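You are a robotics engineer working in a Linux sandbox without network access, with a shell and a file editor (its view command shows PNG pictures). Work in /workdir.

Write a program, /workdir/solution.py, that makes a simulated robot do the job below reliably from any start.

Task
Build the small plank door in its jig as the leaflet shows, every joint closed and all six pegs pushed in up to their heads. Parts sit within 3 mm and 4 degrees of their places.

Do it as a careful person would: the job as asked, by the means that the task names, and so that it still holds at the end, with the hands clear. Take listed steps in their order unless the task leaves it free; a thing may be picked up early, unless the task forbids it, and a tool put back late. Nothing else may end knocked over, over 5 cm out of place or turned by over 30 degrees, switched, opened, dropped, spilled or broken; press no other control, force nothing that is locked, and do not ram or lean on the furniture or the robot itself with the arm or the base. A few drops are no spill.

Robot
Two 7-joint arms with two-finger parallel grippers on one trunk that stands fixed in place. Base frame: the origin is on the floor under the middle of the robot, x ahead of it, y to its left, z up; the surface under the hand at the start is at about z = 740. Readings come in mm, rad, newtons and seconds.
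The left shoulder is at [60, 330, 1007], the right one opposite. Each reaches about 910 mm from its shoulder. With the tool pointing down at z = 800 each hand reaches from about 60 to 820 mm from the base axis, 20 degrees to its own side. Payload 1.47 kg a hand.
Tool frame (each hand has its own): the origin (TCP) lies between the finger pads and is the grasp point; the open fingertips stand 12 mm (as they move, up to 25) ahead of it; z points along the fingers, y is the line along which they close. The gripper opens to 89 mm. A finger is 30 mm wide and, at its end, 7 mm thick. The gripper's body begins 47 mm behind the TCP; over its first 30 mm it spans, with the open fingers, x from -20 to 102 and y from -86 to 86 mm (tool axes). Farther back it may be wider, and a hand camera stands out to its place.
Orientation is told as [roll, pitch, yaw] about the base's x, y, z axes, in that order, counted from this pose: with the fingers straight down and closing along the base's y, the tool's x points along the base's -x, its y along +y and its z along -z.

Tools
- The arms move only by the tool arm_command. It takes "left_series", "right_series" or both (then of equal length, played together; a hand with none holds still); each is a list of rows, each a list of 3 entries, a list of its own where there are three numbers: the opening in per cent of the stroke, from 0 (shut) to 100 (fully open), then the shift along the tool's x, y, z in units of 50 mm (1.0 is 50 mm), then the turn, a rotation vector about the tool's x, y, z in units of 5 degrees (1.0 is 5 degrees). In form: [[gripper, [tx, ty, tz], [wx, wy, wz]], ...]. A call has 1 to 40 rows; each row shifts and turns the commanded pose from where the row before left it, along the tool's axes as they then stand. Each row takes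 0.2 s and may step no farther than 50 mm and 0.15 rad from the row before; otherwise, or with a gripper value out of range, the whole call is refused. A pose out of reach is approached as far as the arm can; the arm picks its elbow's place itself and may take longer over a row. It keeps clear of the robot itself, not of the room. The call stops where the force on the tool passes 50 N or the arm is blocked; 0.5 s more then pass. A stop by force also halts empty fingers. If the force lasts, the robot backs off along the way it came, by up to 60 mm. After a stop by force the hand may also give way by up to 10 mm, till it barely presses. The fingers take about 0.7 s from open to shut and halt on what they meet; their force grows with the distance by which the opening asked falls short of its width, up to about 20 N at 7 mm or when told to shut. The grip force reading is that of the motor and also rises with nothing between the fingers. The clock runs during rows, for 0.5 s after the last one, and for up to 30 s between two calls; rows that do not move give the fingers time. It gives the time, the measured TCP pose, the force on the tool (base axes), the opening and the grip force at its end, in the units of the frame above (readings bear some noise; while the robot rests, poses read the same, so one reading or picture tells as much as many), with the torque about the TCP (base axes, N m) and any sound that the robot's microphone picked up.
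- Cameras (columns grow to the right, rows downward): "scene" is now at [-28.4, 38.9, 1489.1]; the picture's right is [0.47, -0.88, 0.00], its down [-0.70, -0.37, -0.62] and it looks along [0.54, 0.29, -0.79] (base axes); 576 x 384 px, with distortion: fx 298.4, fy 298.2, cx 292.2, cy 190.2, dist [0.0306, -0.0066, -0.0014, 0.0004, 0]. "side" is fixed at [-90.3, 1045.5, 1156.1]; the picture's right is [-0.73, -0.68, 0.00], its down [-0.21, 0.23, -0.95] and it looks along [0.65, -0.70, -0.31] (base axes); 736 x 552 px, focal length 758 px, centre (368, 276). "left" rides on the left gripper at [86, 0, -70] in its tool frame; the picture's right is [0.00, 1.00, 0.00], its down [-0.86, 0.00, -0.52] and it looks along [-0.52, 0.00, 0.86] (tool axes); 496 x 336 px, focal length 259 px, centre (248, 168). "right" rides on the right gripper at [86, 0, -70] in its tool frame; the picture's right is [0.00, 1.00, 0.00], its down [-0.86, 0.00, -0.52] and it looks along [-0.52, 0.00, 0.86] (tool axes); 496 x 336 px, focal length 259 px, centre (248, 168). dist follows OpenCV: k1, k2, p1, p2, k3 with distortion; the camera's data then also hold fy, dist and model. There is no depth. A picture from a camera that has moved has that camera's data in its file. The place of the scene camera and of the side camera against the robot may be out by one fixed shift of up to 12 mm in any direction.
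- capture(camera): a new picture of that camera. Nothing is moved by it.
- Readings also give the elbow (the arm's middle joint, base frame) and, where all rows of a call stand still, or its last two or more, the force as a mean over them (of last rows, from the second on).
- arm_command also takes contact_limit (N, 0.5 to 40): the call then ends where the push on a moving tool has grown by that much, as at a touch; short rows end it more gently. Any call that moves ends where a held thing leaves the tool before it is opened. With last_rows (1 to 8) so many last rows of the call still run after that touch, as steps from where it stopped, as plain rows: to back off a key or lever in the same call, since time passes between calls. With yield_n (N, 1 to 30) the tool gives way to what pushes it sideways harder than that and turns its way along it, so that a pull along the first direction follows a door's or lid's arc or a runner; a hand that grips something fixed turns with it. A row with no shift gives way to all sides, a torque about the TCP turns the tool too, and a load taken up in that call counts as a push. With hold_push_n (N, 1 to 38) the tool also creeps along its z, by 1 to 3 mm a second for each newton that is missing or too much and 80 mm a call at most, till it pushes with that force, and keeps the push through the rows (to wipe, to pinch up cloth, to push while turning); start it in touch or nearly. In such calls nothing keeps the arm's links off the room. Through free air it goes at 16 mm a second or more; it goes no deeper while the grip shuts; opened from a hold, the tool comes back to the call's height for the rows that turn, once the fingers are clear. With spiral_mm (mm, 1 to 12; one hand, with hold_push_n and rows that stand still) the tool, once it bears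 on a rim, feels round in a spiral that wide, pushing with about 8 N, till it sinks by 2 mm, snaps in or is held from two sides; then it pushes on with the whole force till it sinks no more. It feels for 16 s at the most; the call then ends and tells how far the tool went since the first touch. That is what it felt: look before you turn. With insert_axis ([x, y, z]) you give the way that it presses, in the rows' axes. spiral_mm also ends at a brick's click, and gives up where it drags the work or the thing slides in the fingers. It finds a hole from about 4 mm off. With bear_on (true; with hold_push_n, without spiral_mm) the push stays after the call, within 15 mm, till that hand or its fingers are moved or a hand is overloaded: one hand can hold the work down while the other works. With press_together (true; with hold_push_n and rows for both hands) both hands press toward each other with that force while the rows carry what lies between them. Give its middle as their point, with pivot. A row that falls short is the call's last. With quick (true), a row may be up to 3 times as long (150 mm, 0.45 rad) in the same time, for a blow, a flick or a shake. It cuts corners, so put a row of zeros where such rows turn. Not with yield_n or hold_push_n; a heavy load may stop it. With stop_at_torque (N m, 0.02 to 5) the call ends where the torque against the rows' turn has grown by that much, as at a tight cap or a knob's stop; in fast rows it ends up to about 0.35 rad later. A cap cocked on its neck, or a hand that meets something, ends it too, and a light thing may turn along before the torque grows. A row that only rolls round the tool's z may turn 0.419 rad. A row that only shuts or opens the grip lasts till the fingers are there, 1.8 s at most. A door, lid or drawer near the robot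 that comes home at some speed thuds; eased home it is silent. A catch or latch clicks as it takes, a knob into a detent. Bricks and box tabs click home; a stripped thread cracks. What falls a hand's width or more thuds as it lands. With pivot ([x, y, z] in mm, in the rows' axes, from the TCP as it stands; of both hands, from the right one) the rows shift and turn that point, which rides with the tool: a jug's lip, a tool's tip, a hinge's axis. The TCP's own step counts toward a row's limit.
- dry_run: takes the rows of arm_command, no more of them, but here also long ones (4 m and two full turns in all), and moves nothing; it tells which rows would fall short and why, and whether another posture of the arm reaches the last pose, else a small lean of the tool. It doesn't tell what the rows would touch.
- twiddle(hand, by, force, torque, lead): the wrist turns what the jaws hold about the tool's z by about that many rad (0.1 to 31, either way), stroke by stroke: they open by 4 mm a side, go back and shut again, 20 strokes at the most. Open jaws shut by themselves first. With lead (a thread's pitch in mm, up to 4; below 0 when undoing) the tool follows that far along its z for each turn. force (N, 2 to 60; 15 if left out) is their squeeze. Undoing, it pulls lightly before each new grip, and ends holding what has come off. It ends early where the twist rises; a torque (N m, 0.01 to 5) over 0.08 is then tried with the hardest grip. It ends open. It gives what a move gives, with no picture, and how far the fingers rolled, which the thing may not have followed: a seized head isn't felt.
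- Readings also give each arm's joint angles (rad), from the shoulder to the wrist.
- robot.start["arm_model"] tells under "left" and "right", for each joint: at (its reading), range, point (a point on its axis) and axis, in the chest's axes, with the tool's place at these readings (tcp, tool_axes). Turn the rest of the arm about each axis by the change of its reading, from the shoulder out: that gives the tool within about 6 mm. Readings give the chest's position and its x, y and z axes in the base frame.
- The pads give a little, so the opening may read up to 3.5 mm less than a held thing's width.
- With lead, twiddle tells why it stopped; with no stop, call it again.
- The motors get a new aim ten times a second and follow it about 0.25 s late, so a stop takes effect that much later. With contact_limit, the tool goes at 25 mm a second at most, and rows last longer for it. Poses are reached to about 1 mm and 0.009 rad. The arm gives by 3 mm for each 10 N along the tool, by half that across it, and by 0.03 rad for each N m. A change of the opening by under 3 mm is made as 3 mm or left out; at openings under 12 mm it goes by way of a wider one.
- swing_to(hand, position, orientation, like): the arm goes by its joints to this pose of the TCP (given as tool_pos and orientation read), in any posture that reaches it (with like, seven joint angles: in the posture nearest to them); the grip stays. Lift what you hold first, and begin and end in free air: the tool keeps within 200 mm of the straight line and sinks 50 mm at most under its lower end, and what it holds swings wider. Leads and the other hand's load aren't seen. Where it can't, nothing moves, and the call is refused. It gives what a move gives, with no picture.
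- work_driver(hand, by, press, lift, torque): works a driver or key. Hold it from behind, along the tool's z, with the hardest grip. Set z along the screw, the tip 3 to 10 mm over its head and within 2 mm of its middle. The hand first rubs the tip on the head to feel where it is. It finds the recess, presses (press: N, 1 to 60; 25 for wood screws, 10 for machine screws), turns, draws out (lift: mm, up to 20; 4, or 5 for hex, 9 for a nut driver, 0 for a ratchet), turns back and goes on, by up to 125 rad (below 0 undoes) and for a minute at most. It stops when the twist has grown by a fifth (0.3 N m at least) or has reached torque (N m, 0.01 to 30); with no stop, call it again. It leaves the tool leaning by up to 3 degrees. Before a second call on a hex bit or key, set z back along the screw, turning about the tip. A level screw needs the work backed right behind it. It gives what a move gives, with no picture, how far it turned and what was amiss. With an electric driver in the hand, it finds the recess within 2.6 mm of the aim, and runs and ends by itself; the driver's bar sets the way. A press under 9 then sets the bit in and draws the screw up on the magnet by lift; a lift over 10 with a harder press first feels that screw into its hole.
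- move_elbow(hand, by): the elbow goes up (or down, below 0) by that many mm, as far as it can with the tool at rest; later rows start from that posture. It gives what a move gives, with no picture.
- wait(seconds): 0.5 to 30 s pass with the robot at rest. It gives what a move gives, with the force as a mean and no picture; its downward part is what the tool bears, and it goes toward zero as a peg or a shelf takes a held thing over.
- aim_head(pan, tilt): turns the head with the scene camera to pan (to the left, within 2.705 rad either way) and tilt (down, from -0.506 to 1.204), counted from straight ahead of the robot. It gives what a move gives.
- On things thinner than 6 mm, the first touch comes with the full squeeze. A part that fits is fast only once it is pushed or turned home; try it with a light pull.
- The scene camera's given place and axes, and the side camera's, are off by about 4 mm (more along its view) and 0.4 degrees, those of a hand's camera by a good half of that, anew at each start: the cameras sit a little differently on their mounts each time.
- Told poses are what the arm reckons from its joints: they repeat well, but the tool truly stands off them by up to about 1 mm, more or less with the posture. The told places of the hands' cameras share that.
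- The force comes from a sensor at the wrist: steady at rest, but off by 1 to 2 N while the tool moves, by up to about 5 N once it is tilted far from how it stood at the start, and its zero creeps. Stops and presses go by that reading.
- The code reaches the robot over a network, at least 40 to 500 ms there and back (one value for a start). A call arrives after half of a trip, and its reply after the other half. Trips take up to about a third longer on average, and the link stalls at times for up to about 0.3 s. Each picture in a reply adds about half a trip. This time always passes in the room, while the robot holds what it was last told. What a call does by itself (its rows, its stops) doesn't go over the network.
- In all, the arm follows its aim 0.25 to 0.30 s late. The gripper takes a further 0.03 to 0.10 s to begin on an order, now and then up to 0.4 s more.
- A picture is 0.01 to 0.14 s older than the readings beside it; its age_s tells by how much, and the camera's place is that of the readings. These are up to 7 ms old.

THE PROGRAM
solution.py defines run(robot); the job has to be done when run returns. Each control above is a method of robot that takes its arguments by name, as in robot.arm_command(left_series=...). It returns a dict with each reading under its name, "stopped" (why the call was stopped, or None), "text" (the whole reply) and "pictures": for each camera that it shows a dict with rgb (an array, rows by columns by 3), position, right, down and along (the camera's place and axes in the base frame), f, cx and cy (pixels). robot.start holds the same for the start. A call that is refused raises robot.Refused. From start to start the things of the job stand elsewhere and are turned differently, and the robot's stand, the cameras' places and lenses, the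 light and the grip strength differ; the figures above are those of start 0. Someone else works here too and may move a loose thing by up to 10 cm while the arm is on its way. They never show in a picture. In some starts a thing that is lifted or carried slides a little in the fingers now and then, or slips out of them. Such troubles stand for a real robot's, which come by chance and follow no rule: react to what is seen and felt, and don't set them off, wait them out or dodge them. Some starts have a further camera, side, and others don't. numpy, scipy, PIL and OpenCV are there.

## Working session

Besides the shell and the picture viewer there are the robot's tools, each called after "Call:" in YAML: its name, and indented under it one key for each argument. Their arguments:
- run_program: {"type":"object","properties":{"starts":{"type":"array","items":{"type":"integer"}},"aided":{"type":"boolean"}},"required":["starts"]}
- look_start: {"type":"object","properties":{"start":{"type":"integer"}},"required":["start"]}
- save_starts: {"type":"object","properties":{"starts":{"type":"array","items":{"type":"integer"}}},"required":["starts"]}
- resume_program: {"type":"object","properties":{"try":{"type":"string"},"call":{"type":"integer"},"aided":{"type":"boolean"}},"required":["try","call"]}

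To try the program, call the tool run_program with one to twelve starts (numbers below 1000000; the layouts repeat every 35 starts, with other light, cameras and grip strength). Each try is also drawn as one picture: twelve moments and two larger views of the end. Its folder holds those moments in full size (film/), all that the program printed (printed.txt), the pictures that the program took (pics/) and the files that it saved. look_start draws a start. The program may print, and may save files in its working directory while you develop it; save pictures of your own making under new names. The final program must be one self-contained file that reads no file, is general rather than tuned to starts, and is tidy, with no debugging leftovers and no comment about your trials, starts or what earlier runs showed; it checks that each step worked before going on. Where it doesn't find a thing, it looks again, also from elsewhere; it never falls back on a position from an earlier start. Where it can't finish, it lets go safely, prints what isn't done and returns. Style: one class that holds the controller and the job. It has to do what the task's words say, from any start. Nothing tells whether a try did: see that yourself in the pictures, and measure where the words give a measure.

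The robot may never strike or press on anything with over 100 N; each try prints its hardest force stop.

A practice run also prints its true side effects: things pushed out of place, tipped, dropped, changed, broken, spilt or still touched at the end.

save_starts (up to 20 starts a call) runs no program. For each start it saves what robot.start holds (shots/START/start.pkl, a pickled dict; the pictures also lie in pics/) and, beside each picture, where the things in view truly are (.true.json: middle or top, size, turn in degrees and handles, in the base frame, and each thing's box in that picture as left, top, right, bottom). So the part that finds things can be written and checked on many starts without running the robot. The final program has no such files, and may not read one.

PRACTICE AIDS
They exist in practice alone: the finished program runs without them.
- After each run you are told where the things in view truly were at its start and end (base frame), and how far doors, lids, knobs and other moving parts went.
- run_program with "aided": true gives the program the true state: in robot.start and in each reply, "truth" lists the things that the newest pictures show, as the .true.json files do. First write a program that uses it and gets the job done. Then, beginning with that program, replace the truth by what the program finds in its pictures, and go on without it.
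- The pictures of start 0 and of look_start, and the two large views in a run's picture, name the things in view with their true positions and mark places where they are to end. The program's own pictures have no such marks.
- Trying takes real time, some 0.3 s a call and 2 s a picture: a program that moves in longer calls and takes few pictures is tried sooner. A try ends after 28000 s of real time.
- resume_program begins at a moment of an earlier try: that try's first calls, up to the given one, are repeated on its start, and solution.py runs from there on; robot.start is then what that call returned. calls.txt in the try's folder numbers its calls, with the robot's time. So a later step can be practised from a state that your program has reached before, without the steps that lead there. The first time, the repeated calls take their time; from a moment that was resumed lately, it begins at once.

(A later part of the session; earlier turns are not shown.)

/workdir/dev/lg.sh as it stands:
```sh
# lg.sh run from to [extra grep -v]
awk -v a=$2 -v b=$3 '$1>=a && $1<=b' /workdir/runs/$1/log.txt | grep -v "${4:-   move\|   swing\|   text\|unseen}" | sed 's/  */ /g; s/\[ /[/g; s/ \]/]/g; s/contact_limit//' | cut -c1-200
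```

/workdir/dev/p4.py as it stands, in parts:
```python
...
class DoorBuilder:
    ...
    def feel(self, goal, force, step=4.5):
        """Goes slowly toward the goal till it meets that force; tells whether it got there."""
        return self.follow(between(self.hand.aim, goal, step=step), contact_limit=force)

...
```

View /workdir/view/a.png

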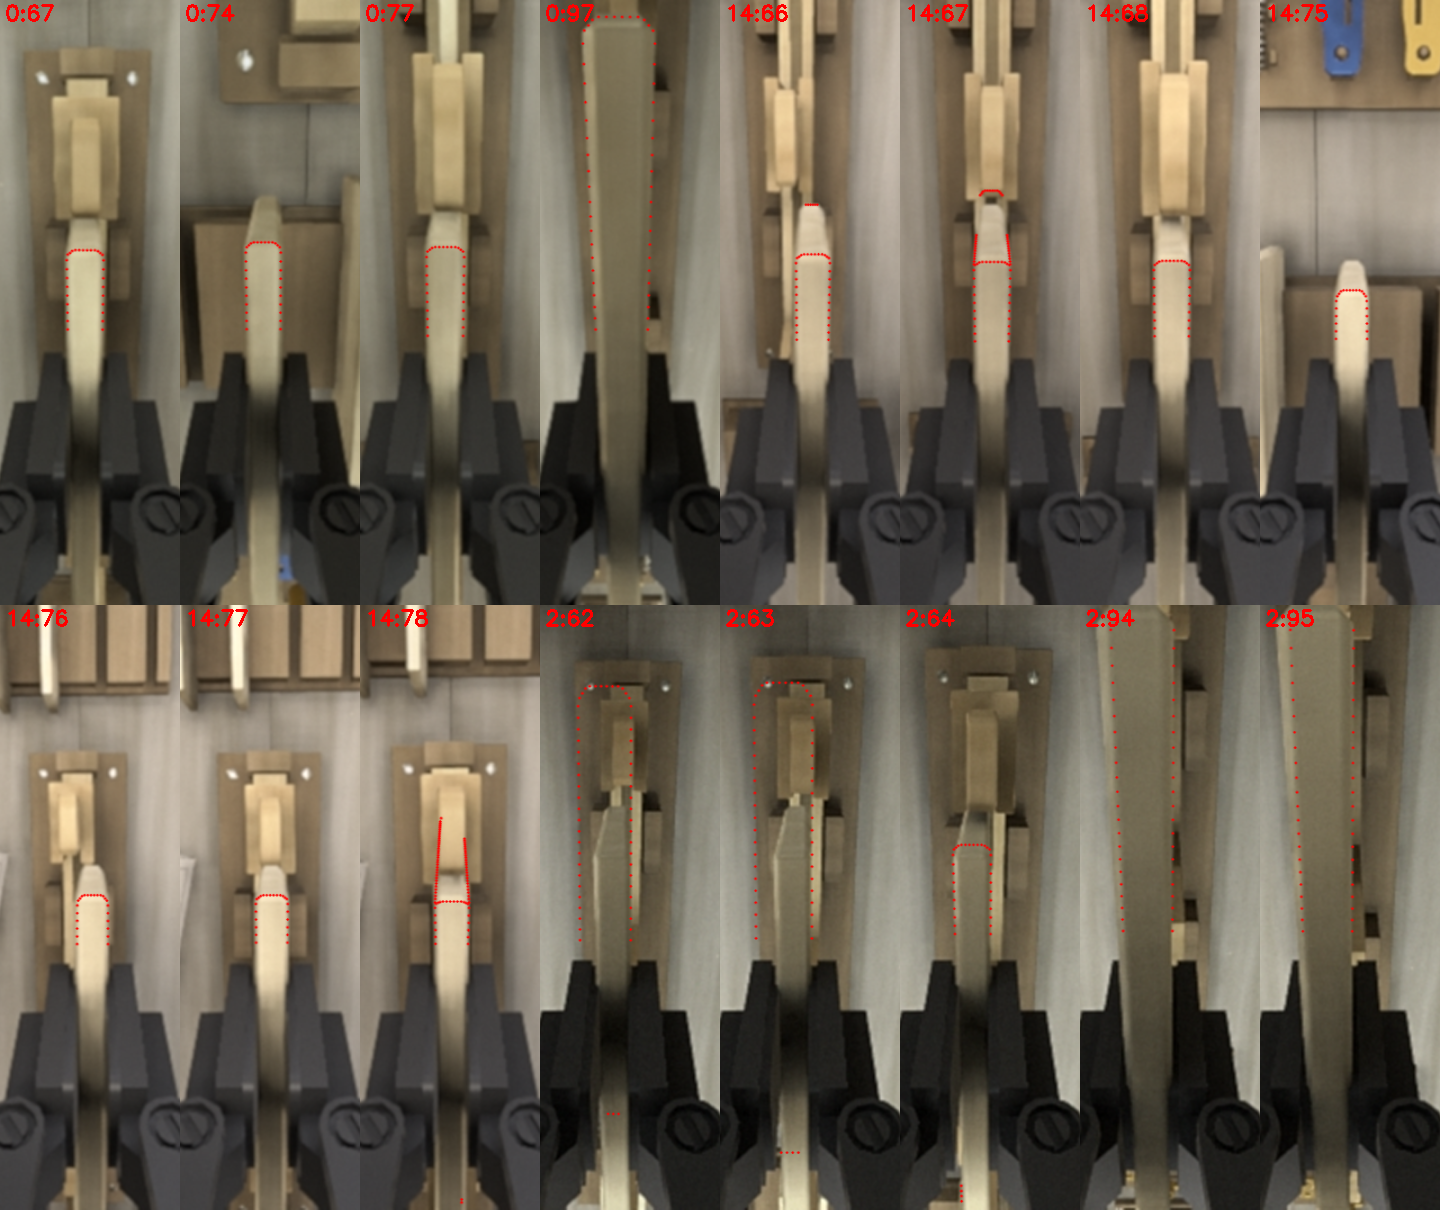

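```bash
cd /workdir; F='s/stopped in row/S/; s/(left hand).*changed/ /'; sh dev/lg.sh 017_start26 515 532 "xxx" | sed "$F" | cut -c1-260 | head -24;  echo; sh dev/lg.sh 017_start26 538 548 "xxx" | sed "$F" | cut -c1-220 | head -12; echo; sh dev/lg.sh 017_start14 470 530 "in reach" | sed "$F" | cut -c1-260 | tail -24
```

```text
 515 move [663.52 340.67 889.45] miss [0.96 -0.73 -1.5 -0.19 0.15 0.] F [0.1 0. -0.4] [-0.02 0.01 0.] 88.8 [-0.55 0.88 0.93 1.25 -0.69 1.51 0.78]
 516 view 38
 517 text every row is in reach
 524 move [570.78 290.26 889.45] miss [-0.24 0.41 -0.23 -0.4 -0.12 -0.1] F [-1.1 -0.6 0.4] [0.06 -0.09 -0.01] 88.8 [-1.14 0.72 1.55 2.24 -1.48 1.2 -2.57]
 525 move [563.05 286.06 886.56] miss [0.34 0.81 -0.18 -0.04 -0.23 0.03] F [-1.3 -0.7 0.9] [0.04 -0.07 -0.01] 88.8 [-1.14 0.7 1.56 2.29 -1.55 1.21 -2.84]
 526 view 39
 526 track end rail 337 [0.79 0.68] [645.31 350.32 750.35] [0.56 -0.69 0.35 0.11 0.06 -0.74]
 526 groove [0.01 0.47]
 527 PLAN end rail at [645. 350. 750.] -> [522. 76. 870.] cost -0.4 ease 1.00 w 40/54 pick [-0. -0. 98.] home [0. -90. -180.] short 0 grip [-18. -0. -9.] n34
 530 text left hand out of reach, approached as far as the arm can: row 5 (row 5: joint 7 at its end (1 is at the shoulder); short by 25.0 mm and 0.0 rad)
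 530 move [550.34 379.08 1129.91] miss [89.03 90.26 -42.76 -0.16 -0.13 0.18] F [-1.5 -0.7 0.5] [0.05 -0.12 -0.02] 88.8 [-1.14 1.01 2. 2.11 -1.52 1.75 -3.06]
 530 SETBACK the arm didn't get up into free air
 530 CHECKPOINT 147 view 40
 532 text left hand out of reach, approached as far as the arm can: row 1 (row 1: joint 7 at its end (1 is at the shoulder); short by 28.0 mm and 0.0 rad)
 532 move [549.64 378.38 1129.91] miss [88.36 89.19 -41.35 0.08 -0.3 0.49] F [-1.1 -0.7 0.3] [0.06 -0.08 0.] 88.8 [-1.12 1.04 2.01 2.1 -1.54 1.79 -3.06]
 532 SETBACK the arm didn't get up into free air
 532 CHECKPOINT 148 view 40
 532 text left hand out of reach, approached as far as the arm can: row 1 (row 1: joint 7 at its end (1 is at the shoulder); short by 21.0 mm and 0.0 rad)
 532 move [549.18 379.27 1129.91] miss [87.74 84.35 -32.84 -0.13 -0.13 0.26] F [-1.2 -0.3 0.4] [0.02 -0.09 -0.01] 88.8 [-1.07 1.11 2.05 2.08 -1.59 1.89 -3.06]
 532 SETBACK the arm didn't get up into free air
 532 CHECKPOINT 149 view 40

 538 text left hand out of reach, approached as far as the arm can: row 1 (row 1: joint 7 at its end (1 is at the shoulder); short by 22.0 mm and 0.0 rad)
 538 move [547.54 380.76 1129.91] miss [86.78 78.4 -24.19 -0. 0. -0.] F [-1.1 -0.7 0.7] [0.06 -0.06 -0.01] 88.8 [-1.04 1.14 2.07 2.05 -1.6 1.94 -3.06]
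 538 SETBACK the arm didn't get up into free air
 538 CHECKPOINT 154 view 40
 540 text left hand out of reach, approached as far as the arm can: row 1 (row 1: joint 7 at its end (1 is at the shoulder); short by 34.0 mm and 0.0 rad)
 540 move [547.54 380.82 1129.91] miss [86.55 76.92 -22.74 -0.3 -0.17 0.23] F [-1.2 -0.7 0.5] [0.06 -0.09 -0.01] 88.8 [-1.04 1.13 2.08 2.04 -1.59 1.95 -3.06]
 544 swing [-1.63 0.68 2.12 1.74 -0.49 1.89 0.73] [-1.63 0.67 2.12 1.74 -0.49 1.89 0.72]
 545 text every row is in reach
 547 move [658.93 352.35 889.67] miss [0.14 0.29 -0.29 0.09 -0.1 0.03] F [0.3 0.4 -0.3] [-0.05 0.04 0.] 88.8 [-0.74 1. 1.2 1.31 -0.85 1.54 0.62]
 548 view 40

 477 CHECKPOINT 109 view 31
 481 move [759.81 543.17 885.8] miss [-0.11 -0.4 0.3 0.06 -0.01 -0.12] F [0.4 1. -2.] [0.09 -0.03 0.01] 88.8 [0.22 0.92 -0.59 1.22 -0.24 0.85 2.77]
 482 view 31
 487 move [735.62 634.91 861.75] miss [0.4 0.12 -0.02 -0.07 0.05 -0.18] F [0.1 0.6 0.3] [-0.05 0.04 -0.01] 88.8 [-0.61 0.84 0.24 1.25 -0.02 0.74 0.36]
 488 view 32
 488 track middle rail 300 [0.79] [788.97 647.15 751.4] [0.38 -0.32 -0.24 -0.07 -0.12 0.56]
 488 PLAN none middle rail [788.97 647.15 751.4]
 495 PUSH middle rail [788.97 647.15 751.4] [array([788.63, 646.94, 839.69]), array([788.63, 646.94, 789.69]), array([788.63, 646.94, 789.69]), array([580.46, 780.33, 789.69])] [23.78 -24.83 -136.04] 
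 501 move [788.63 646.94 839.69] miss [0.33 -0.23 0.48 -0.03 0.28 0.17] F [0.7 0.7 -1.] [0. 0.03 0.01] 50.0 [-0.34 0.97 -0.07 1.16 -0.36 0.48 0.69]
 502 view 33
 502 track middle rail 102 [0.82] [788.6 646.96 751.52] [-0.11 0.4 0.11 0. -0.03 0.04]
 504 move [788.63 646.94 795.69] miss [0.22 0.2 0.4 -0.03 0.28 0.17] F [1.2 0.7 -0.7] [-0.02 0.09 0.04] 50.0 {'': 5} [-0.33 1.05 -0.1 1.15 -0.37 0.41 0.72]
 507 text S 12   by as much as was asked; the commanded pose now lies on the row's line, as far along as the tool got
 507 move [788.63 646.94 782.69] miss [-3.91 -0.52 5.22 -0.03 0.28 0.17] F [0.6 0.6 0.2] [0. 0.08 0.03] 50.0 {'': 4} S 12   [-0.33 1.07 -0.1 1.14 
 509 move [788.63 646.94 789.69] miss [-2.19 -0.29 -2.11 0.08 -0.28 -0.07] F [-0.5 -0.6 3.9] [0.01 0.17 0.06] 50.0 {'hold_push_n': 4} [-0.33 1.08 -0.1 1.13 -0.37 0.4 0.72]
 516 move [580.46 780.33 789.69] miss [-3.53 -2.78 -3.42 0.28 -0.4 -0.19] F [1. 1.5 2.7] [0.07 0.03 0.02] 50.0 {'hold_push_n': 4} [-0.29 0.81 -0.45 1.71 -0.34 0.23 1.06]
 518 move [580.46 780.33 839.69] miss [0.24 -1.95 -5.16 0.14 -0.11 -0.24] F [0.6 0.9 -1.7] [0.05 0.01 0.02] 50.0 [-0.29 0.7 -0.44 1.72 -0.33 0.31 1.01]
 518 CHECKPOINT 123 view 34
 523 move [627.53 143.03 896.71] miss [-2.33 0.2 -7.22 -0.26 -0.27 -0.13] F [-0.7 0.9 -0.2] [-0.14 -0.1 0.01] 88.8 [0.29 0.74 0.07 1.17 -0.08 1.49 0.59]
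 523 SETBACK the arm didn't get to its goal
 523 CHECKPOINT 125 view 34
 525 move [626.88 146.35 897.21] miss [0.2 0.15 0.65 0.19 -0.05 0.2] F [-0.8 0.8 -0.3] [-0.12 -0.12 0.] 88.8 [0.27 0.72 0.08 1.19 -0.07 1.48 0.53]
 526 view 34
 530 move [399.28 235.43 1130.06] miss [0.28 0.11 0.9 0.07 0.06 0.18] F [-0.8 0.7 -0.3] [-0.1 -0.13 -0.01] 88.8 [0.21 -0.19 0.07 1.74 -0.01 1.83 0.45]
```

```bash
cd /workdir; F='s/stopped in row/S/; s/(left hand).*changed/ /'; for s in 2 4 9 20 27; do grep -B16 "fingers met" runs/017_start$s/log.txt | grep -v "in reach\|text\|view" | sed 's/  */ /g; s/\[ /[/g; s/ \]/]/g; s/contact_limit//' | sed "$F" | grep -B1 "PLAN\|SETB" | grep -v "track\|SETB\|^--" | cut -c1-200; done
```

```text
 1248 PLAN peg at [419. -80. 768.] -> [568. 75. 788.] cost 1.9 ease 0.75 w 12/26 pick [-0. -30. -0.] home [-0. -30. -0.] short 0 grip [-34. -0. 10.] n20
 1256 move [384.76 -79.62 777.5] miss [11.02 0.84 15.8 0.31 0.44 0.22] F [-1.5 0.2 0.1] [-0.04 -0.06 -0.06] 26.0 {'': 8} S 12   [0.01 0.71 1.12 2.15 -1.51 1.03 -1.07]
 1800 PLAN peg at [521. 20. 767.] -> [669. 340. 952.] cost 5.1 ease 0.83 w 12/26 pick [-0. -5. -0.] home [0. -0. 0.] short 0 grip [-27. 1. 10.] n26
 1807 move [492.78 19.91 773.01] miss [5.7 0.81 32.28 0.03 0.74 0.19] F [-0.9 1.1 0.3] [-0.16 -0.1 -0.04] 26.5 {'': 8} S 9   [-0.5 1.3 1.52 1.94 -1.44 1.41 -1.71]
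 1753 PLAN peg at [471. -30. 767.] -> [619. 125. 953.] cost 5.1 ease 1.00 w 12/26 pick [-0. -6. 0.] home [0. -0. 0.] short 0 grip [-27. 1. 8.] n22
 1760 move [443.03 -29.67 772.83] miss [7.62 1.46 32.26 0.06 0.4 0.38] F [-0.7 -0.2 0.5] [0.05 -0.07 0.] 25.6 {'': 8} S 8   [-0.38 1.37 1.57 1.96 -1.49 1.49 -1.56]
 1850 PLAN peg at [470. -68. 767.] -> [619. 455. 953.] cost 5.3 ease 0.52 w 12/26 pick [-0. -5. 0.] home [0. -0. 0.] short 0 grip [-28. 0. 9.] n31
 1858 move [442.44 -68.17 772.91] miss [5.87 0.24 32.17 -0.14 0.01 0.24] F [-1.2 -0.1 0.6] [0.04 -0.12 0.02] 25.6 {'': 8} S 8   [-0.25 1.35 1.53 1.85 -1.46 1.47 -1.55]
 1774 PLAN peg at [520. -80. 767.] -> [669. 75. 953.] cost 5.1 ease 1.00 w 12/26 pick [-0. -1. 0.] home [0. -0. 0.] short 0 grip [-27. 1. 9.] n22
 1779 move [493.16 -79.65 774.72] miss [6.32 2.59 32. 0.02 0.3 0.4] F [-0.5 -0.4 0.9] [0.09 -0.02 -0.01] 26.0 {'': 8} S 9   [-0.1 1.13 1.26 1.59 -1.15 1.27 -1.77]
 1722 PLAN peg at [471. -67. 767.] -> [619. 456. 953.] cost 5.4 ease 0.54 w 12/26 pick [-0. -0. 0.] home [0. -0. 0.] short 0 grip [-27. 0. 9.] n31
 1727 move [444.04 -67.24 775.75] miss [4.67 0.73 31.11 0.07 0.51 -0.04] F [0.2 0.3 1.] [-0.02 0.04 -0.02] 25.5 {'': 8} S 9   [-0.24 1.42 1.58 1.77 -1.43 1.55 -1.61]
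```

```bash
cd /workdir; F='s/stopped in row/S/; s/(left hand).*changed/ /'; sh dev/lg.sh 017_start27 1716 1762 "text" | sed "$F" | cut -c1-170; echo;  sh dev/lg.sh 017_start20 1768 1780 "text" | sed "$F" | cut -c1-170
```

```text
 1717 move [489.42 -30.78 858.36] miss [3.97 -0.77 -1.62 0.2 0.31 -0.19] F [0.2 0.1 0.4] [0.01 0.01 -0.03] 88.9 [-0.6 1.61 1.71 1.98 -1.5 1.31 -1.91]
 1718 view 166
 1720 move [483.29 -86.55 864.94] miss [2.87 2.96 -1.88 -0.07 0.52 -0.13] F [0.4 0.2 -0.3] [0.01 0.04 0.] 88.9 [0.14 1.25 1.47 1.29 -1.35 1.84 -1.29]
 1721 view 167
 1721 track peg 132 [0.7 0.69 0.58] [471.22 -67.32 767.17] [0.51 0.75 -0.16 -10.53 -0.01 -0.05]
 1722 PLAN peg at [471. -67. 767.] -> [619. 456. 953.] cost 5.4 ease 0.54 w 12/26 pick [-0. -0. 0.] home [0. -0. 0.] short 0 grip [-27. 0. 9.] n31
 1724 move [444.07 -67.34 835.78] miss [3.41 0.47 -2.61 0.07 0.51 0.06] F [0.4 0.2 0.1] [-0.02 0.05 -0.02] 69.9 [-0.24 1.39 1.62 1.76 -1.4 1.58 -1.61]
 1725 view 168
 1725 track peg 52 [0.61] [471.19 -67.22 767.14] [-0.03 0.1 -0.01 -0. -0.01 -0.01]
 1726 move [444.07 -67.34 835.78] miss [4.01 0.26 -2.22 0.01 0.51 -0.05] F [0.4 0.2 0.2] [-0.02 0.05 -0.01] 25.5 [-0.24 1.39 1.62 1.76 -1.4 1.58 -1.61]
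 1727 move [444.04 -67.24 775.75] miss [4.67 0.73 31.11 0.07 0.51 -0.04] F [0.2 0.3 1.] [-0.02 0.04 -0.02] 25.5 {'': 8} S 9   [-0.24 1.42 1.58 1.7
 1727 SETBACK the fingers met something beside the peg
 1728 move [448.4 -68. 821.9] miss [-0.1 -0.1 0.2 -0.06 0. 0.] F [0.5 0.1 -0.2] [0. 0.06 -0.02] 25.5 {'': 15} [-0.24 1.4 1.59 1.77 -1.41 1.56 -1.61]
 1728 CHECKPOINT 657 view 169
 1730 move [489.8 -30.9 858.58] miss [-0.06 -0.37 -0.36 -0.14 -0.08 0.2] F [0.7 0.5 0.4] [-0.03 0.09 -0.07] 88.9 [-0.6 1.59 1.71 1.98 -1.48 1.3 -1.92]
 1730 view 169
 1732 move [484.15 -86.47 864.55] miss [0.24 0.06 -0.08 -0.04 0.04 0.04] F [0.4 0.3 -0.3] [-0.02 0.04 0.] 88.9 [0.14 1.25 1.47 1.29 -1.34 1.85 -1.3]
 1733 view 170
 1733 track peg 132 [0.73 0.58 0.74] [471.02 -67.12 767.14] [-0.17 0.1 0.02 0.72 0. -0.01]
 1734 PLAN peg at [471. -67. 767.] -> [619. 456. 953.] cost 5.3 ease 0.54 w 12/26 pick [-0. -0. 0.] home [0. -0. 0.] short 0 grip [-27. 0. 9.] n31
 1736 move [443.87 -67.13 835.74] miss [-0.07 -0.53 0.16 0.12 0.16 -0.03] F [0.5 0. 0.] [0.01 0.06 -0.01] 69.7 [-0.24 1.4 1.63 1.77 -1.39 1.6 -1.61]
 1736 view 171
 1737 track peg 51 [0.6] [471.1 -67.04 767.19] [0.07 0.07 0.06 -0. 0.01 -0.01]
 1738 move [443.87 -67.13 835.74] miss [-0.17 -0.23 -0.44 0.01 -0.23 -0.15] F [0.5 0.3 0.1] [-0.04 0.06 -0.01] 26.5 [-0.24 1.4 1.63 1.77 -1.39 1.59 -1.61]
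 1739 move [443.95 -67.05 775.8] miss [0.05 -0.05 -0.7 0.01 -0.23 -0.14] F [0.4 0.2 0.2] [-0.02 0.05 -0.02] 26.5 {'': 8} [-0.24 1.46 1.53 1.79 -1.47 1.51 -1.6]
 1740 view 172
 1740 track peg 51 [0.67] [471.12 -67.18 767.2] [0.02 -0.14 -0.02 0. -0. 0.02]
 1741 move [443.95 -67.05 775.8] miss [-0.05 -0.05 -0.5 0.01 -0.23 -0.14] F [0.3 0. 0.2] [0.02 0.05 -0.02] 11.7 [-0.24 1.46 1.53 1.79 -1.47 1.51 -1.6]
 1743 move [405.95 -67.07 775.76] miss [0.05 -0.57 -0.26 0.01 -0.17 -0.14] F [0.5 0.3 0.] [-0.03 0.06 -0.02] 11.7 {'': 25} [-0.27 1.46 1.54 1.9 -1.48 1.5 -1.51]
 1746 move [405.95 -67.07 850.76] miss [-0.25 -0.27 -0.66 0.01 -0.23 -0.14] F [0.4 0.3 -0.4] [-0.04 0.05 -0.02] 11.7 {'': 25} [-0.26 1.38 1.67 1.87 -1.36 1.61 -1.52]
 1747 view 173
 1747 track peg 40 [0.52 0.44 0.48] [433.22 -67.15 842.73] [0.4 -0.29 0.54 0. 0.88 -0.05]
 1752 move [531.06 456.15 960.8] miss [0.13 -0.75 -0.9 -0.11 0.03 0.16] F [0.4 0.3 0.1] [-0.03 0.05 -0.02] 11.7 [-1.33 1.54 2.07 1.87 -1.39 2.02 -2.55]
 1753 view 174
 1753 track peg 38 [0.71 0.61 0.64] [559.07 456.49 953.14] [0.24 -0.24 0.19 0. 0.58 -0.04]
 1756 move [554.76 456.41 960.32] miss [0.15 -0.79 -0.03 0.13 -0.15 0.23] F [0.4 0. -0.1] [0.01 0.05 -0.02] 11.7 {'': 5} [-1.28 1.52 2.04 1.79 -1.41 2. -2.57]
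 1756 view 175
 1756 track peg 38 [0.75 0.64 0.65] [582.94 456.77 953.88] [0.12 -0.11 0.15 0. -0.35 -0.02]
 1756 track stile unseen 12
 1757 move [556.67 456.51 960.35] miss [-0.48 -0.2 -0.34 0.13 0.2 0.21] F [0.5 0.1 0.] [0. 0.06 -0.02] 11.7 [-1.28 1.51 2.04 1.79 -1.41 2. -2.57]
 1760 move [567.67 456.52 960.35] miss [-0.07 -0.68 -0.45 -0.16 -0.2 0.16] F [0.2 -0.1 0.] [-0.02 0.04 -0.03] 11.7 {'': 5} [-1.24 1.51 2.04 1.74 -1.43 2. -2.59]
 1760 probe 30 [0. 0. 0.] True level 23.1

 1770 move [542.5 -43.89 855.03] miss [5.32 0.11 -1.33 0.11 0.65 0.17] F [0.5 -0.6 0.1] [0.08 0.08 -0.06] 88.8 [-0.49 1.24 1.44 1.78 -1.16 0.98 -2.07]
 1770 view 181
 1772 move [520.02 -76.74 864.52] miss [2.63 5.22 -0.95 -0.36 0.08 0.46] F [0.1 -0.4 0.8] [0.08 0.02 0.01] 88.8 [0.06 0.96 1.15 1.45 -1.09 1.42 -0.95]
 1773 view 182
 1773 track peg unseen 125
 1773 track peg 132 [0.7 0.58 0.55] [520.43 -79.73 766.73] [-0.22 0.2 -0.03 -11.45 -0. -0.01]
 1774 PLAN peg at [520. -80. 767.] -> [669. 75. 953.] cost 5.1 ease 1.00 w 12/26 pick [-0. -1. 0.] home [0. -0. 0.] short 0 grip [-27. 1. 9.] n22
 1776 move [493.07 -79.73 834.66] miss [5.28 1.01 -1.52 0.02 0.23 0.39] F [0. -0.4 0.5] [0.08 0. 0.] 69.9 [-0.12 1.1 1.31 1.58 -1.12 1.32 -1.78]
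 1777 view 183
 1777 track peg 66 [0.55] [520.52 -79.65 766.78] [0.09 0.06 0.07 0. 0.01 -0.01]
 1778 move [493.07 -79.73 834.66] miss [5.08 1.21 -1.21 0.02 0.23 0.39] F [0.2 -0.2 0.4] [0.06 0.03 -0.01] 26.0 [-0.12 1.1 1.31 1.58 -1.12 1.32 -1.78]
 1779 move [493.16 -79.65 774.72] miss [6.32 2.59 32. 0.02 0.3 0.4] F [-0.5 -0.4 0.9] [0.09 -0.02 -0.01] 26.0 {'': 8} S 9   [-0.1 1.13 1.26 1.59 -
 1779 SETBACK the fingers met something beside the peg
 1780 move [498.5 -82.2 821.9] miss [0.3 -0.6 -0.01 0. -0.06 0.] F [0.2 -0.3 0.2] [0.07 0.03 0.] 26.0 {'': 15} [-0.11 1.1 1.28 1.59 -1.12 1.29 -1.78]
 1780 CHECKPOINT 742 view 184
```

```bash
cd /workdir; for s in 2 14; do sh dev/lg.sh 017_start$s 1300 2500 "   move\|   swing\|   text\|unseen\|view" | grep "PLAN\|inspect\|pressed\|SETB\|home\|probe\|find\|PUSH" | cut -c1-140; echo; done
```

```text
 1302 home level -0.6 short 0
 1335 inspect peg [-0.24 -0.16 -0.11 13.14 -0.01 0.] [0.2 0.25]
 1361 PLAN peg at [419. -80. 767.] -> [568. 75. 954.] cost 5.1 ease 1.00 w 12/26 pick [-0. 0. -0.] home [-0. -0. -0.] short 0 grip [-27. 1. 
 1402 probe 30 [0. 0. 0.] True level 22.8
 1414 home level -5.4 short 0
 1432 inspect peg [-12.73 -0.06 -0.18 2.07 -0.02 0.01] [0.2 12.73]
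 1453 pressed -18.60003994993789
 1473 inspect peg [-0.09 -0.34 -0.18 2.65 -0.05 0.02] [0.4 0.1]
 1499 PLAN peg at [419. 502. 768.] -> [568. 405. 788.] cost 2.5 ease 0.45 w 12/19 pick [-0. -40. -0.] home [-0. -40. -0.] short 0 grip [-39.
 1532 probe 30 [0. 0. 0.] True level 24.1
 1540 home level -0.8 short 0
 1558 inspect peg [-0.52 -0.42 -0.14 4.24 -0.02 0.02] [0.45 0.52]
 1578 PLAN peg at [419. 540. 768.] -> [568. 405. 954.] cost 5.3 ease 0.51 w 12/26 pick [-0. 0. -0.] home [-0. -0. -0.] short 0 grip [-27. 0.
 1622 probe 30 [0. 0. 0.] True level 22.1
 1630 home level -5.6 short 0
 1654 inspect peg [-12.11 0.17 -0.22 -4.16 -0.04 -0.01] [0.29 12.12]
 1673 pressed -18.445380263566882
 1697 inspect peg [-0.04 0.4 -0.12 -18.93 -0. -0.03] [0.43 0.05]
 1714 PLAN peg at [420. 578. 768.] -> [568. 240. 954.] cost 5.2 ease 0.62 w 12/26 pick [-0. 0. -0.] home [-0. -0. -0.] short 0 grip [-27. 0.
 1752 probe 30 [0. 0. 0.] True level 22.9
 1763 probe 30 [0. 0. -2.] True level 23.2
 1777 probe 30 [0. 0. 2.] True level 23.1
 1783 home level 3.9 short 0
 1798 SETBACK the peg isn't in its place
 1830 find peg 0.15 0.15 [532.84 239. 944.17]
 1942 find peg 0.10 0.10 [530. 233.93 947.96]
 1942 SETBACK no part can be taken
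 1986 find peg 0.57 0.57 [545.13 237.25 948.87]
 2004 PUSH peg [545.13 238. 949.2] [array([518.17, 239.05, 1019.06]), array([518.17, 239.05, 969.06]), array([518.17, 239.05, 969.06]), arra
 2017 SETBACK the fingers didn't land on the peg
 2026 SETBACK the peg isn't where it was
 2060 find peg 0.69 0.69 [434.83 246.76 746.09]
 2076 PLAN peg at [435. 246. 745.] -> [568. 240. 954.] cost 6.3 ease 0.70 w 12/26 pick [6. -1. -100.] home [-0. -0. -0.] short 0 grip [-27. 
 2106 probe 30 [0. 0. 0.] True level 23.3
 2120 home level 0.9 short 0
 2130 inspect peg [-16.15 0.32 -0.15 -7.01 -0.01 -0.02] [0.36 16.15]
 2154 pressed -18.55886065163308
 2172 inspect peg [-0.06 0.4 -0.22 -11.33 -0.03 -0.03] [0.48 0.07]
 2182 inspect stile [0.18 -0.06 0.76 0.05 -0.05 0.15] [0.73 0.94]
 2200 inspect peg [-0.4 -0.2 -0.14 12.72 -0.02 0.] [0.25 0.4]
 2207 inspect peg [-0.21 -0.12 -0.13 13.44 -0.02 0.01] [0.18 0.21]
 2226 inspect peg [-0.74 -0.24 -0.15 12.48 -0.02 0.] [0.29 0.74]
 2238 inspect peg [-5.48 0.34 -0.23 -9.69 -0.03 -0.02] [0.43 5.49]
 2261 pressed -18.23002355036504
 2278 inspect peg [-0.05 0.42 -0.22 -15.1 -0.04 -0.03] [0.49 0.06]
 2287 inspect peg [0.17 0.39 -0.23 -11.33 -0.03 -0.03] [0.47 -0.17]
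 2306 inspect peg [-4.79 0.14 -0.16 -18.14 -0.02 -0.02] [0.23 4.8]
 2320 pressed -18.614284709082153
 2344 inspect peg [-0.26 -0.21 -0.05 -16.9 -0.02 0.] [0.22 0.27]

 1344 probe 39 [0. 0. 0.] True level 30.9
 1359 home level 1.2 short 0
 1371 inspect stile [-0.2 0.28 0.65 0.14 0.09 0.09] [0.64 1.14]
 1385 PLAN peg at [520. 579. 767.] -> [668. 406. 787.] cost 1.8 ease 0.74 w 12/26 pick [0. -20. 0.] home [0. -20. 0.] short 0 grip [-36. 1. 
 1427 probe 30 [0. 0. 0.] True level 25.4
 1437 home level -2.1 short 0
 1457 inspect peg [-0.41 0.21 -0.11 0.38 -0.02 -0.01] [0.24 0.42]
 1469 PLAN peg at [519. 541. 767.] -> [668. 241. 787.] cost 2.1 ease 0.46 w 12/26 pick [0. -30. 0.] home [0. -30. 0.] short 0 grip [-37. 1. 
 1518 probe 30 [0. 0. 0.] False level 29.1
 1525 probe 30 [-0. 0. -2.] True level 22.6
 1536 home level -0.8 short 0
 1551 inspect peg [-0.42 0.06 -0.08 -19.81 -0.01 -0.] [0.11 0.42]
 1560 PLAN peg at [519. 503. 767.] -> [669. 76. 787.] cost 2.1 ease 0.47 w 12/26 pick [0. -20. 0.] home [0. -20. 0.] short 0 grip [-35. 1. 1
 1593 probe 30 [0. 0. 0.] True level 24.1
 1602 home level -1.3 short 0
 1622 inspect peg [-0.47 -0.23 -0.15 13.03 -0.02 0.01] [0.28 0.47]
 1637 PLAN peg at [520. -41. 767.] -> [669. 76. 953.] cost 5.1 ease 1.00 w 12/26 pick [-0. -3. 0.] home [0. -0. 0.] short 0 grip [-26. -0. 8
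 1663 probe 30 [0. 0. 0.] True level 22.7
 1671 home level -13.2 short 0
 1685 inspect peg [0.02 -0.37 -0.16 6.69 -0.04 0.01] [0.42 -0.01]
 1692 PLAN peg at [520. -79. 768.] -> [668. 406. 953.] cost 5.3 ease 0.54 w 12/26 pick [-0. -3. 0.] home [0. -0. 0.] short 0 grip [-27. 1. 1
 1717 probe 30 [0. 0. 0.] True level 22.6
 1731 probe 30 [-0. 0. -2.] True level 23.7
 1737 home level 0.5 short 0
 1763 SETBACK the peg isn't in its place
 1789 find peg 0.09 0.09 [634.36 404.57 944.02]
 1893 find peg 0.09 0.09 [636.61 403.03 941.17]
 1921 PLAN peg at [520. -117. 768.] -> [668. 406. 953.] cost 5.3 ease 0.53 w 12/26 pick [-0. -3. 0.] home [0. -0. 0.] short 0 grip [-27. 0. 
 1957 probe 30 [0. 0. 0.] True level 23.3
 1972 probe 30 [-0. 0. -2.] True level 22.5
 1987 probe 30 [0. -0. 2.] True level 21.5
 1997 probe 30 [-0. 2.5 0.] True level 22.8
 2013 probe 30 [0. -2.5 -0.] True level 22.6
 2026 probe 30 [-0. 3. -2.5] True level 22.1
 2037 probe 30 [0. -3. 2.5] True level 23.1
 2050 probe 30 [-0. 3. 2.5] True level 22.2
 2061 probe 30 [0. -3. -2.5] True level 22.1
 2071 probe 30 [-0. 0. -4.5] True level 21.9
 2078 home level -2.8 short 0
 2105 inspect peg [-15.74 -0.29 -0.05 -19.93 -0.01 0.] [0.3 15.74]
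 2126 pressed -19.081682443561636
 2152 inspect peg [0.21 -0.36 -0.11 1.89 -0.02 0.02] [0.39 -0.2]
 2181 find peg 0.54 0.54 [555.38 372.34 744.83]
 2196 PLAN peg at [556. 372. 745.] -> [668. 241. 953.] cost 7.2 ease 0.25 w 12/26 pick [1. 4. -17.] home [0. -0. 0.] short 0 grip [-27. 0. 2
 2241 probe 30 [0. 0. 0.] True level 24.5
 2253 home level -6.7 short 0
 2273 inspect peg [-9.1 0.18 -0.19 -4.07 -0.02 -0.01] [0.27 9.1]
 2288 pressed -17.161253576784794
 2303 inspect peg [-0.06 -0.14 -0.18 16.6 -0.03 0.01] [0.24 0.06]
 2311 inspect stile [-0.6 0.33 1.89 -0.02 -0.03 0.03] [0.78 1.96]
 2319 inspect stile [-0.62 0.22 1.46 -0.03 -0. -0.08] [0.91 1.58]
 2330 inspect peg [-0.64 -0.04 -0.11 11.43 -0.02 -0.] [0.12 0.64]
 2336 inspect peg [-0.4 0.53 -0.18 -17.88 -0. -0.04] [0.57 0.41]
 2345 inspect peg [-0.81 -0.06 -0.17 11.22 -0.03 0.01] [0.19 0.81]
 2352 inspect peg [-5.49 -0.41 -0.24 10.43 -0.03 0.03] [0.49 5.5]
 2368 pressed -18.675535754789387
 2385 inspect peg [-0.06 0.12 -0.19 11.25 -0.05 -0.] [0.24 0.06]
 2390 inspect peg [-0.1 0.15 -0.06 19.6 -0.02 -0.01] [0.18 0.1]
 2397 inspect peg [0.05 -0.62 -0.23 12.89 -0.02 0.04] [0.68 -0.05]
```

```bash
cd /workdir; F='s/stopped in row/S/; s/(left hand).*changed/ /'; sh dev/lg.sh 017_start2 2228 2280 "text" | sed "$F" | cut -c1-150; echo;  sh dev/lg.sh 017_start14 1945 1999 "text" | sed "$F" | cut -c1-140; sh dev/lg.sh 017_start14 2066 2130 "text" | sed "$F" | cut -c1-140
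```

```text
 2229 move [504.29 62.5 1071.52] miss [0.41 0.75 -0.44 0.07 -0.12 0.03] F [-0.6 -0.3 -0.5] [0.02 -0.11 -0.03] 88.7 [0.38 0.39 0.51 1.31 2.54 -1.21 -0.
 2230 view 245
 2232 move [506.44 148.03 1130.53] miss [0.43 0.76 -0.34 0.02 -0.12 0.15] F [-0.9 0.1 -0.4] [-0.02 -0.14 -0.05] 88.7 [0.13 0.24 0.54 1.32 2.69 -1.25 -
 2235 swing [0.86 -0.25 -0.16 2. -0.82 1.59 2.73] [0.79 -0.25 -0.1 2. -0.81 1.58 2.72]
 2237 move [523.5 -18.03 1041.2] miss [-0.05 -0.29 -0.55 -0.04 -0.07 0.22] F [-0.2 -0.6 -0.5] [0.11 -0.04 -0.02] 88.7 [0.92 0.6 0.04 1.15 -0.74 1.76 2
 2237 view 246
 2237 track stile 156 [0.84] [571.78 239.46 950.18] [0.27 -0.37 -0.04 -0.11 -0.03 -0.03]
 2238 track peg 132 [0.46 0.44 0.35 0.68 0.64 0.6 0.31 0.3 0.29 0.18 0.15 0.16 0.06 0.07 0.07 0.05 0.05 0.05] [563.27 74.79 952.49] [-5.48 0.34 -0.23 
 2238 inspect peg [-5.48 0.34 -0.23 -9.69 -0.03 -0.02] [0.43 5.49]
 2240 move [461.92 235.22 1130.53] miss [0.13 0.15 0.16 -0.1 -0.01 0.14] F [-0.2 -0.8 -0.9] [0.17 -0.07 0.] 88.7 [0.75 -0.25 -0.07 2.01 -0.81 1.57 2.7
 2244 swing [1.42 -0.45 -0.82 2.17 -1.16 0.78 -1.95] [1.35 -0.42 -0.78 2.17 -1.13 0.74 -1.96]
 2246 move [478.08 74.51 956.78] miss [-0.18 -0.39 -0.7 0.14 -0.04 0.02] F [-0.9 -0.1 -0.6] [0. -0.15 -0.03] 0.0 [1.29 -0.22 -0.61 2.48 -1.5 0.61 -1.2
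 2247 move [507.08 74.49 956.78] miss [0.6 0.09 -0.69 0.03 -0.04 0.02] F [-0.9 -0.3 -0.9] [0.03 -0.18 0.] 0.0 {'': 8} [1.27 -0.13 -0.65 2.41 -1.5 0.52
 2261 move [539.57 74.47 956.78] miss [-2.38 0.77 1.61 0.06 -0.09 -0.05] F [-8.6 0.7 1.2] [0. -0.23 -0.01] 0.0 {'': np.float64(9.879287338971825)} [1.
 2261 pressed -18.23002355036504
 2269 move [478.08 74.51 956.78] miss [0.86 -0.59 -1.78 0.03 0.02 0.02] F [-0.6 -0.1 -1.1] [0.01 -0.17 -0.02] 0.0 [1.31 -0.22 -0.63 2.48 -1.51 0.61 -1
 2271 move [550.06 113.03 1082.42] miss [1.52 -0.51 -1.23 0.12 -0.12 0.06] F [-1. 0. -0.2] [-0.03 -0.15 0.02] 88.7 [2. -0.43 -1.44 1.81 -0.26 1.1 -2.6
 2271 view 247
 2273 move [462.1 120.38 1130.53] miss [2.12 -0.46 -1.05 0.12 -0.12 0.06] F [-0.8 -0.1 -0.2] [-0.01 -0.12 0.01] 88.7 [1.6 -0.58 -0.92 1.96 -0.32 1.23 
 2274 swing [0.98 -0.26 -0.36 1.86 -0.47 1.62 -2.49] [0.95 -0.26 -0.33 1.86 -0.46 1.62 -2.49]
 2276 move [551.35 23.67 1078.04] miss [-0.49 0.44 -0.13 -0.09 -0.02 -0.06] F [-0.2 -0.6 -0.8] [0.11 -0.04 -0.03] 88.7 [0.89 0.49 -0.27 1.11 -0.25 1.6
 2277 view 248
 2277 track stile 291 [0.81] [571.51 239.84 950.42] [0.27 0.38 -0.24 0.01 0.06 -0.11]
 2278 track peg 132 [0.77 0.77 0.68 0.27 0.31 0.29 0.09 0.1 0.08 0.04 0.05 0.05 0.03 0.03 0.03 0.02 0.02 0.02] [568.74 75.24 952.77] [-0.05 0.42 -0.22
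 2278 inspect peg [-0.05 0.42 -0.22 -15.1 -0.04 -0.03] [0.49 0.06]
 2280 move [438.96 205.49 1130.53] miss [-0.29 0.53 -0.01 -0.09 0.09 -0.02] F [-0.3 -0.6 -0.3] [0.1 -0.05 -0.05] 88.7 [0.95 -0.26 -0.33 1.86 -0.46 1.6

 1945 move [580.56 406.29 959.04] miss [-0.14 -0.31 0.27 0.18 -0.16 0.12] F [-0.5 1.3 -1.8] [-0.19 -0.13 -0.02] 11.5 [-1.15 1.6 2.09 1.82 -1
 1946 view 211
 1946 track peg 37 [0.55 0.55 0.5] [608.5 406.53 953.52] [0.08 -0.12 0.12 -0. -0.32 -0.03]
 1950 move [604.51 406.44 959.07] miss [0.86 0.54 1.75 -0.11 0.27 -0.02] F [-2.7 1.4 1.8] [-0.18 -0.21 -0.01] 11.5 {'': 5} [-1.1 1.57 2.07 1
 1951 view 212
 1951 track peg 37 [0.57 0.54 0.54] [633.38 405.61 955.16] [0.08 -0.13 -0.02 0. 0.7 -0.01]
 1951 track stile unseen 19
 1953 move [606.37 406.56 958.75] miss [0.64 0.85 1.8 0.09 0.37 -0.26] F [-3.2 1.1 1.2] [-0.22 -0.21 -0.04] 11.5 [-1.1 1.57 2.07 1.73 -1.56 
 1957 move [617.37 406.58 958.75] miss [-0.24 0.97 1.19 0.09 0.26 -0.26] F [-3.6 0.8 0.5] [-0.15 -0.21 -0.03] 11.5 {'': 5} [-1.07 1.57 2.07 
 1957 probe 30 [0. 0. 0.] True level 23.3
 1960 move [636.37 406.61 958.75] miss [-11.95 2.08 4.3 0.12 0.37 -0.54] F [-5. 0.6 1.6] [-0.18 -0.17 -0.05] 11.5 {'': 6} S 6   [-1.05 1.55 
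 1964 move [604.34 404.57 961.7] miss [1.27 -0.93 -1.85 -0.14 -0.23 0.28] F [-0.3 -0.3 0.5] [-0.17 -0.19 -0.09] 11.5 {'': 25} [-1.1 1.57 2.0
 1965 view 213
 1965 track peg 37 [0.58 0.62 0.53] [634.32 405.01 954.92] [0.28 -0.1 0.37 0. -3.35 -0.]
 1965 track stile unseen 17
 1968 move [606.44 406.66 958.04] miss [1.22 -0.73 -0.99 -0.38 0.02 0.25] F [-1.4 -1.1 2.4] [-0.15 -0.33 -0.1] 11.8 [-1.06 1.54 2.05 1.65 -1
 1972 move [617.44 406.68 958.04] miss [0.54 -1.42 -0.85 -0.27 -0.27 0.25] F [-2.5 -0.4 1.] [-0.2 -0.28 -0.09] 11.8 {'': 5} [-1.03 1.52 2.04
 1972 probe 30 [-0. 0. -2.] True level 22.5
 1976 move [636.44 406.71 958.04] miss [-11.57 -0.5 -0.58 -0.17 -0.27 -0.09] F [-5.1 -0.8 1.] [-0.19 -0.22 -0.12] 11.8 {'': 6} S 6   [-1.01 
 1981 move [604.47 407.17 957.] miss [1.27 -1.42 -1.75 0.02 0. 0.51] F [-0.5 1.1 -1.6] [-0.16 -0.11 0.] 11.8 {'': 25} [-1.07 1.54 2.04 1.66 
 1982 view 214
 1982 track peg 38 [0.58 0.55 0.56] [634.13 408.52 948.7] [0.2 0.1 0.36 0. 0.63 0.01]
 1982 track stile unseen 15
 1983 move [606.17 406.57 961.37] miss [1. -1.32 -0.92 0.04 -0.21 0.49] F [-0.6 1.1 -1.7] [-0.16 -0.12 -0.02] 11.8 [-1.07 1.53 2.05 1.66 -1.
 1987 move [617.17 406.59 961.37] miss [1.44 -1.3 -2.14 0.04 -0.21 0.49] F [-1. 1.3 -1.7] [-0.2 -0.14 -0.01] 11.8 {'': 5} [-1.04 1.52 2.03 1
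 1987 probe 30 [0. -0. 2.] True level 21.5
 1990 move [636.17 406.62 961.37] miss [-6.74 -1.35 -1.42 0.15 -0.22 0.49] F [-4.9 1.6 -1.] [-0.19 -0.18 0.] 11.5 {'': 6} S 7   [-1.01 1.51 
 1992 move [604.19 407.86 959.6] miss [0.91 -0.03 -0.15 -0.11 0. 0.] F [-0.6 1.4 -1.9] [-0.19 -0.12 -0.01] 11.5 {'': 25} [-1.08 1.53 2.04 1.
 1993 view 215
 1993 track peg 38 [0.57 0.57 0.55] [633.5 408.01 953.31] [-0. 0.13 0.07 -0. -0.1 0.01]
 1993 track stile unseen 13
 1994 move [606.18 408.95 959.35] miss [0.94 0.15 0.3 0.01 -0.12 -0.] F [-0.6 1.2 -1.8] [-0.17 -0.13 -0.01] 11.5 [-1.07 1.53 2.04 1.66 -1.51
 1997 move [617.18 408.96 959.35] miss [0.18 0.37 -0.86 0.01 -0.12 -0.] F [-1.1 1.3 -1.8] [-0.18 -0.15 -0.01] 11.5 {'': 5} [-1.05 1.51 2.03 
 1997 probe 30 [-0. 2.5 0.] True level 22.8
 2066 move [604.27 403.56 961.1] miss [1.52 0.26 -0.73 -0.22 -0.4 -0.06] F [-0.6 1.1 -2.1] [-0.16 -0.09 0.01] 11.5 {'': 25} [-0.96 1.42 1.97
 2067 view 221
 2067 track peg 48 [0.71 0.68 0.63] [633.97 403.19 950.91] [0.01 -0. 0.04 -0. -0.23 0.]
 2067 track stile unseen 13
 2068 move [606.31 406.4 957.97] miss [0.88 0. -0.78 0.01 -0.06 0.02] F [-0.9 1.1 -1.9] [-0.17 -0.14 0.01] 11.5 [-0.97 1.43 1.96 1.45 -1.4 2
 2071 move [617.31 406.42 957.97] miss [1.09 0.02 0.05 0.01 0.11 0.02] F [-1.2 0.7 -0.1] [-0.21 -0.18 -0.01] 11.5 {'': 5} [-0.94 1.41 1.94 1
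 2071 probe 30 [-0. 0. -4.5] True level 21.9
 2074 move [636.31 406.45 957.97] miss [1.01 -0.35 1.75 0.01 0.16 0.02] F [-3.1 1.4 2.1] [-0.21 -0.28 0.02] 11.5 {'': 6} [-0.86 1.4 1.94 1.2
 2078 move [661.31 406.49 957.97] miss [-18.32 -0.05 -0.02 0.01 -0.01 0.02] F [-5. 1.7 1.3] [-0.24 -0.17 0.02] 11.5 {'': 6} S 10   [-0.84 1.
 2078 home level -2.8 short 0
 2080 move [641.81 406.46 957.97] miss [0.41 -0.04 1.68 0.01 0.39 0.02] F [-3.4 1.4 4.9] [-0.23 -0.29 0.01] 11.5 [-0.85 1.39 1.93 1.26 -1.45
 2082 move [641.81 406.46 957.97] miss [-0.64 -0.34 2.07 0.01 0.28 0.02] F [-0.5 1.4 -2.1] [-0.22 -0.08 0.02] 26.3 [-0.85 1.39 1.93 1.27 -1.
 2085 move [576.81 406.36 957.97] miss [1.03 0.04 -2.98 -0.22 -0.06 0.02] F [-0.7 1.1 -2.1] [-0.18 -0.1 0.01] 26.3 {'': 15} [-1.06 1.46 1.98
 2087 move [434.18 382.43 1130.06] miss [1.89 -0.48 -2.26 -0.22 -0.06 0.02] F [-0.6 1.4 -1.9] [-0.21 -0.09 0.01] 26.3 [-1.18 1.26 2.35 1.66 
 2093 swing [-0.53 -0.28 0.27 1.9 0.43 1.45 2.71] [-0.56 -0.28 0.29 1.91 0.44 1.45 2.71]
 2096 move [659.19 447.83 1080.24] miss [-0.14 -0.12 -0.19 0. 0.07 -0.03] F [-0.5 1. -0.9] [-0.17 -0.1 0.02] 88.4 [-0.51 0.45 0.26 1.19 0.24
 2097 view 222
 2102 move [659.51 387.14 1080.24] miss [0.03 -0.19 1.43 -0.24 -0.14 -0.29] F [-0.4 1.6 -2.5] [-0.15 -0.14 -0.03] 88.4 [-0.64 0.39 0.79 1.36
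 2104 move [659.66 360.16 1078.64] miss [0.46 -0.16 0.04 -0.06 0.25 -0.05] F [0. 1.6 -2.9] [-0.06 -0.12 -0.04] 88.4 [-0.62 0.47 0.99 1.36 -0
 2105 view 223
 2105 track stile 290 [0.77] [670.91 241.63 950.58] [0.26 0.33 -0.09 0.03 0.12 -0.08]
 2105 track peg 132 [0.04 0.05 0.04 0.06 0.09 0.07 0.34 0.37 0.36 0.56 0.57 0.54 0.32 0.33 0.39 0.17 0.17 0.19] [652.36 406.35 953.21] [-15.
 2105 inspect peg [-15.74 -0.29 -0.05 -19.93 -0.01 0.] [0.3 15.74]
 2109 move [489. 417.92 1130.06] miss [0.43 -0.96 -0.81 -0.06 -0.13 -0.19] F [0.1 1.6 -3.1] [-0.04 -0.09 -0.03] 88.4 [0.1 -0.28 -0.11 1.94 -
 2110 swing [-1.83 0.87 2.04 2.16 -1.28 0.75 -2.42] [-1.82 0.89 2.04 2.16 -1.3 0.77 -2.42]
 2113 move [567.18 406.5 957.32] miss [-0.77 0.71 0.11 -0.09 0.02 -0.31] F [1.8 0.4 -0.9] [0. 0.05 -0.02] 0.0 [-1.91 0.95 1.71 2.46 -1.88 0.
 2114 move [596.18 406.55 957.32] miss [-0.17 0.15 -0.3 0.02 0.02 -0.31] F [1.7 0.8 -0.8] [-0.03 0.06 -0.04] 0.0 {'': 8} [-1.79 0.95 1.64 2.
 2124 move [633.95 406.61 957.32] miss [-1.75 -0.28 -0.75 -0. 0.02 -0.24] F [-1.1 1.1 -0.3] [-0.01 0.03 -0.03] 0.0 {'': np.float64(11.039518
 2126 move [638.92 406.62 957.32] miss [-2.78 0.02 0.16 0.09 -0.09 -0.17] F [-6.1 2. 0.5] [-0.02 -0.04 0.] 0.0 {'': np.float64(11.0395186197
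 2126 pressed -19.081682443561636
```

```bash
cd /workdir; grep -h "groove\|PUSH\|PLAN end" runs/017_start4/log.txt | cut -c1-120; cat runs/01[57]_*/log.txt | grep "groove \[" | sed 's/.*\[//; s/\]//' | awk '{d=$2-$1; if (d<0) d=-d; printf "%.2f\n", d}' | sort -n | tr '\n' ' '; sh dev/lg.sh 017_start4 700 790 | cut -c1-150
```

```text
  539   groove [0.   0.21]
  614   groove [0.01 0.3 ]
  616 PLAN end rail at [609. 803. 751.] -> [672. 505. 869.] cost -0.2 ease 0.59 w 40/54 pick [ 4. -9. 21.] home [   0.  
  685   groove [0.04 0.86]
  694   groove [0.12 0.25]
  762   groove [0.12 0.23]
  770 PUSH end rail [787.38 385.24 750.4 ] [array([793.7 , 380.9 , 837.61]), array([793.7 , 380.9 , 787.61]), array([793
  797   groove [0.12 0.07]
  797   groove flipped
  799 PLAN end rail at [782. 419. 751.] -> [672. 175. 869.] cost 1.7 ease 0.00 w 40/54 pick [  -0.   -0. -107.] home [  
  863   groove [0.79 0.02]
  863   groove flipped
  877   groove [0.02 0.48]
  877 PLAN end rail at [672. 174. 870.] -> [672. 175. 869.] cost -0.4 ease 0.59 w 22/36 pick [20. -0. 89.] home [-20.  -
  943   groove [0.03 0.5 ]
0.05 0.06 0.06 0.11 0.13 0.16 0.16 0.21 0.21 0.23 0.23 0.23 0.24 0.24 0.26 0.26 0.26 0.27 0.27 0.28 0.28 0.28 0.29 0.29 0.29 0.29 0.30 0.30 0.30 0.30 0.30 0.30 0.31 0.31 0.31 0.31 0.31 0.31 0.31 0.32 0.32 0.32 0.32 0.32 0.32 0.32 0.32 0.33 0.33 0.34 0.35 0.35 0.35 0.35 0.35 0.35 0.35 0.35 0.36 0.37 0.38 0.38 0.38 0.39 0.41 0.41 0.42 0.43 0.46 0.46 0.46 0.47 0.48 0.48 0.50 0.56 0.56 0.59 0.61 0.61 0.62 0.64 0.64 0.65 0.66 0.66 0.66 0.68 0.68 0.70 0.70 0.71 0.71 0.72 0.72 0.73 0.75 0.77 0.78 0.79 0.80 0.80 0.80 0.81 0.82 0.82 0.83 0.84 0.84 0.85 0.86 0.87 0.87 0.88 0.89 0.92 0.94 0.96 1.02 1.03  703 PLAN none end rail [787.27 385.28 750.8]
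 757 view 52
 762 view 53
 762 track end rail 292 [0.69 0.65] [787.38 385.24 750.4] [0.4 0.11 -0.03 0.06 0.01 -0.2]
 762 groove [0.12 0.23]
 770 PUSH end rail [787.38 385.24 750.4] [array([793.7 , 380.9 , 837.61]), array([793.7 , 380.9 , 787.61]), array([793.7 , 380.9 , 787.61]), array([78
 780 view 54
 781 track end rail 167 [0.63] [786.89 385.43 750.66] [-0.26 -0.52 0.12 0.04 -0.03 -0.06]
 790 CHECKPOINT 207 view 55
```

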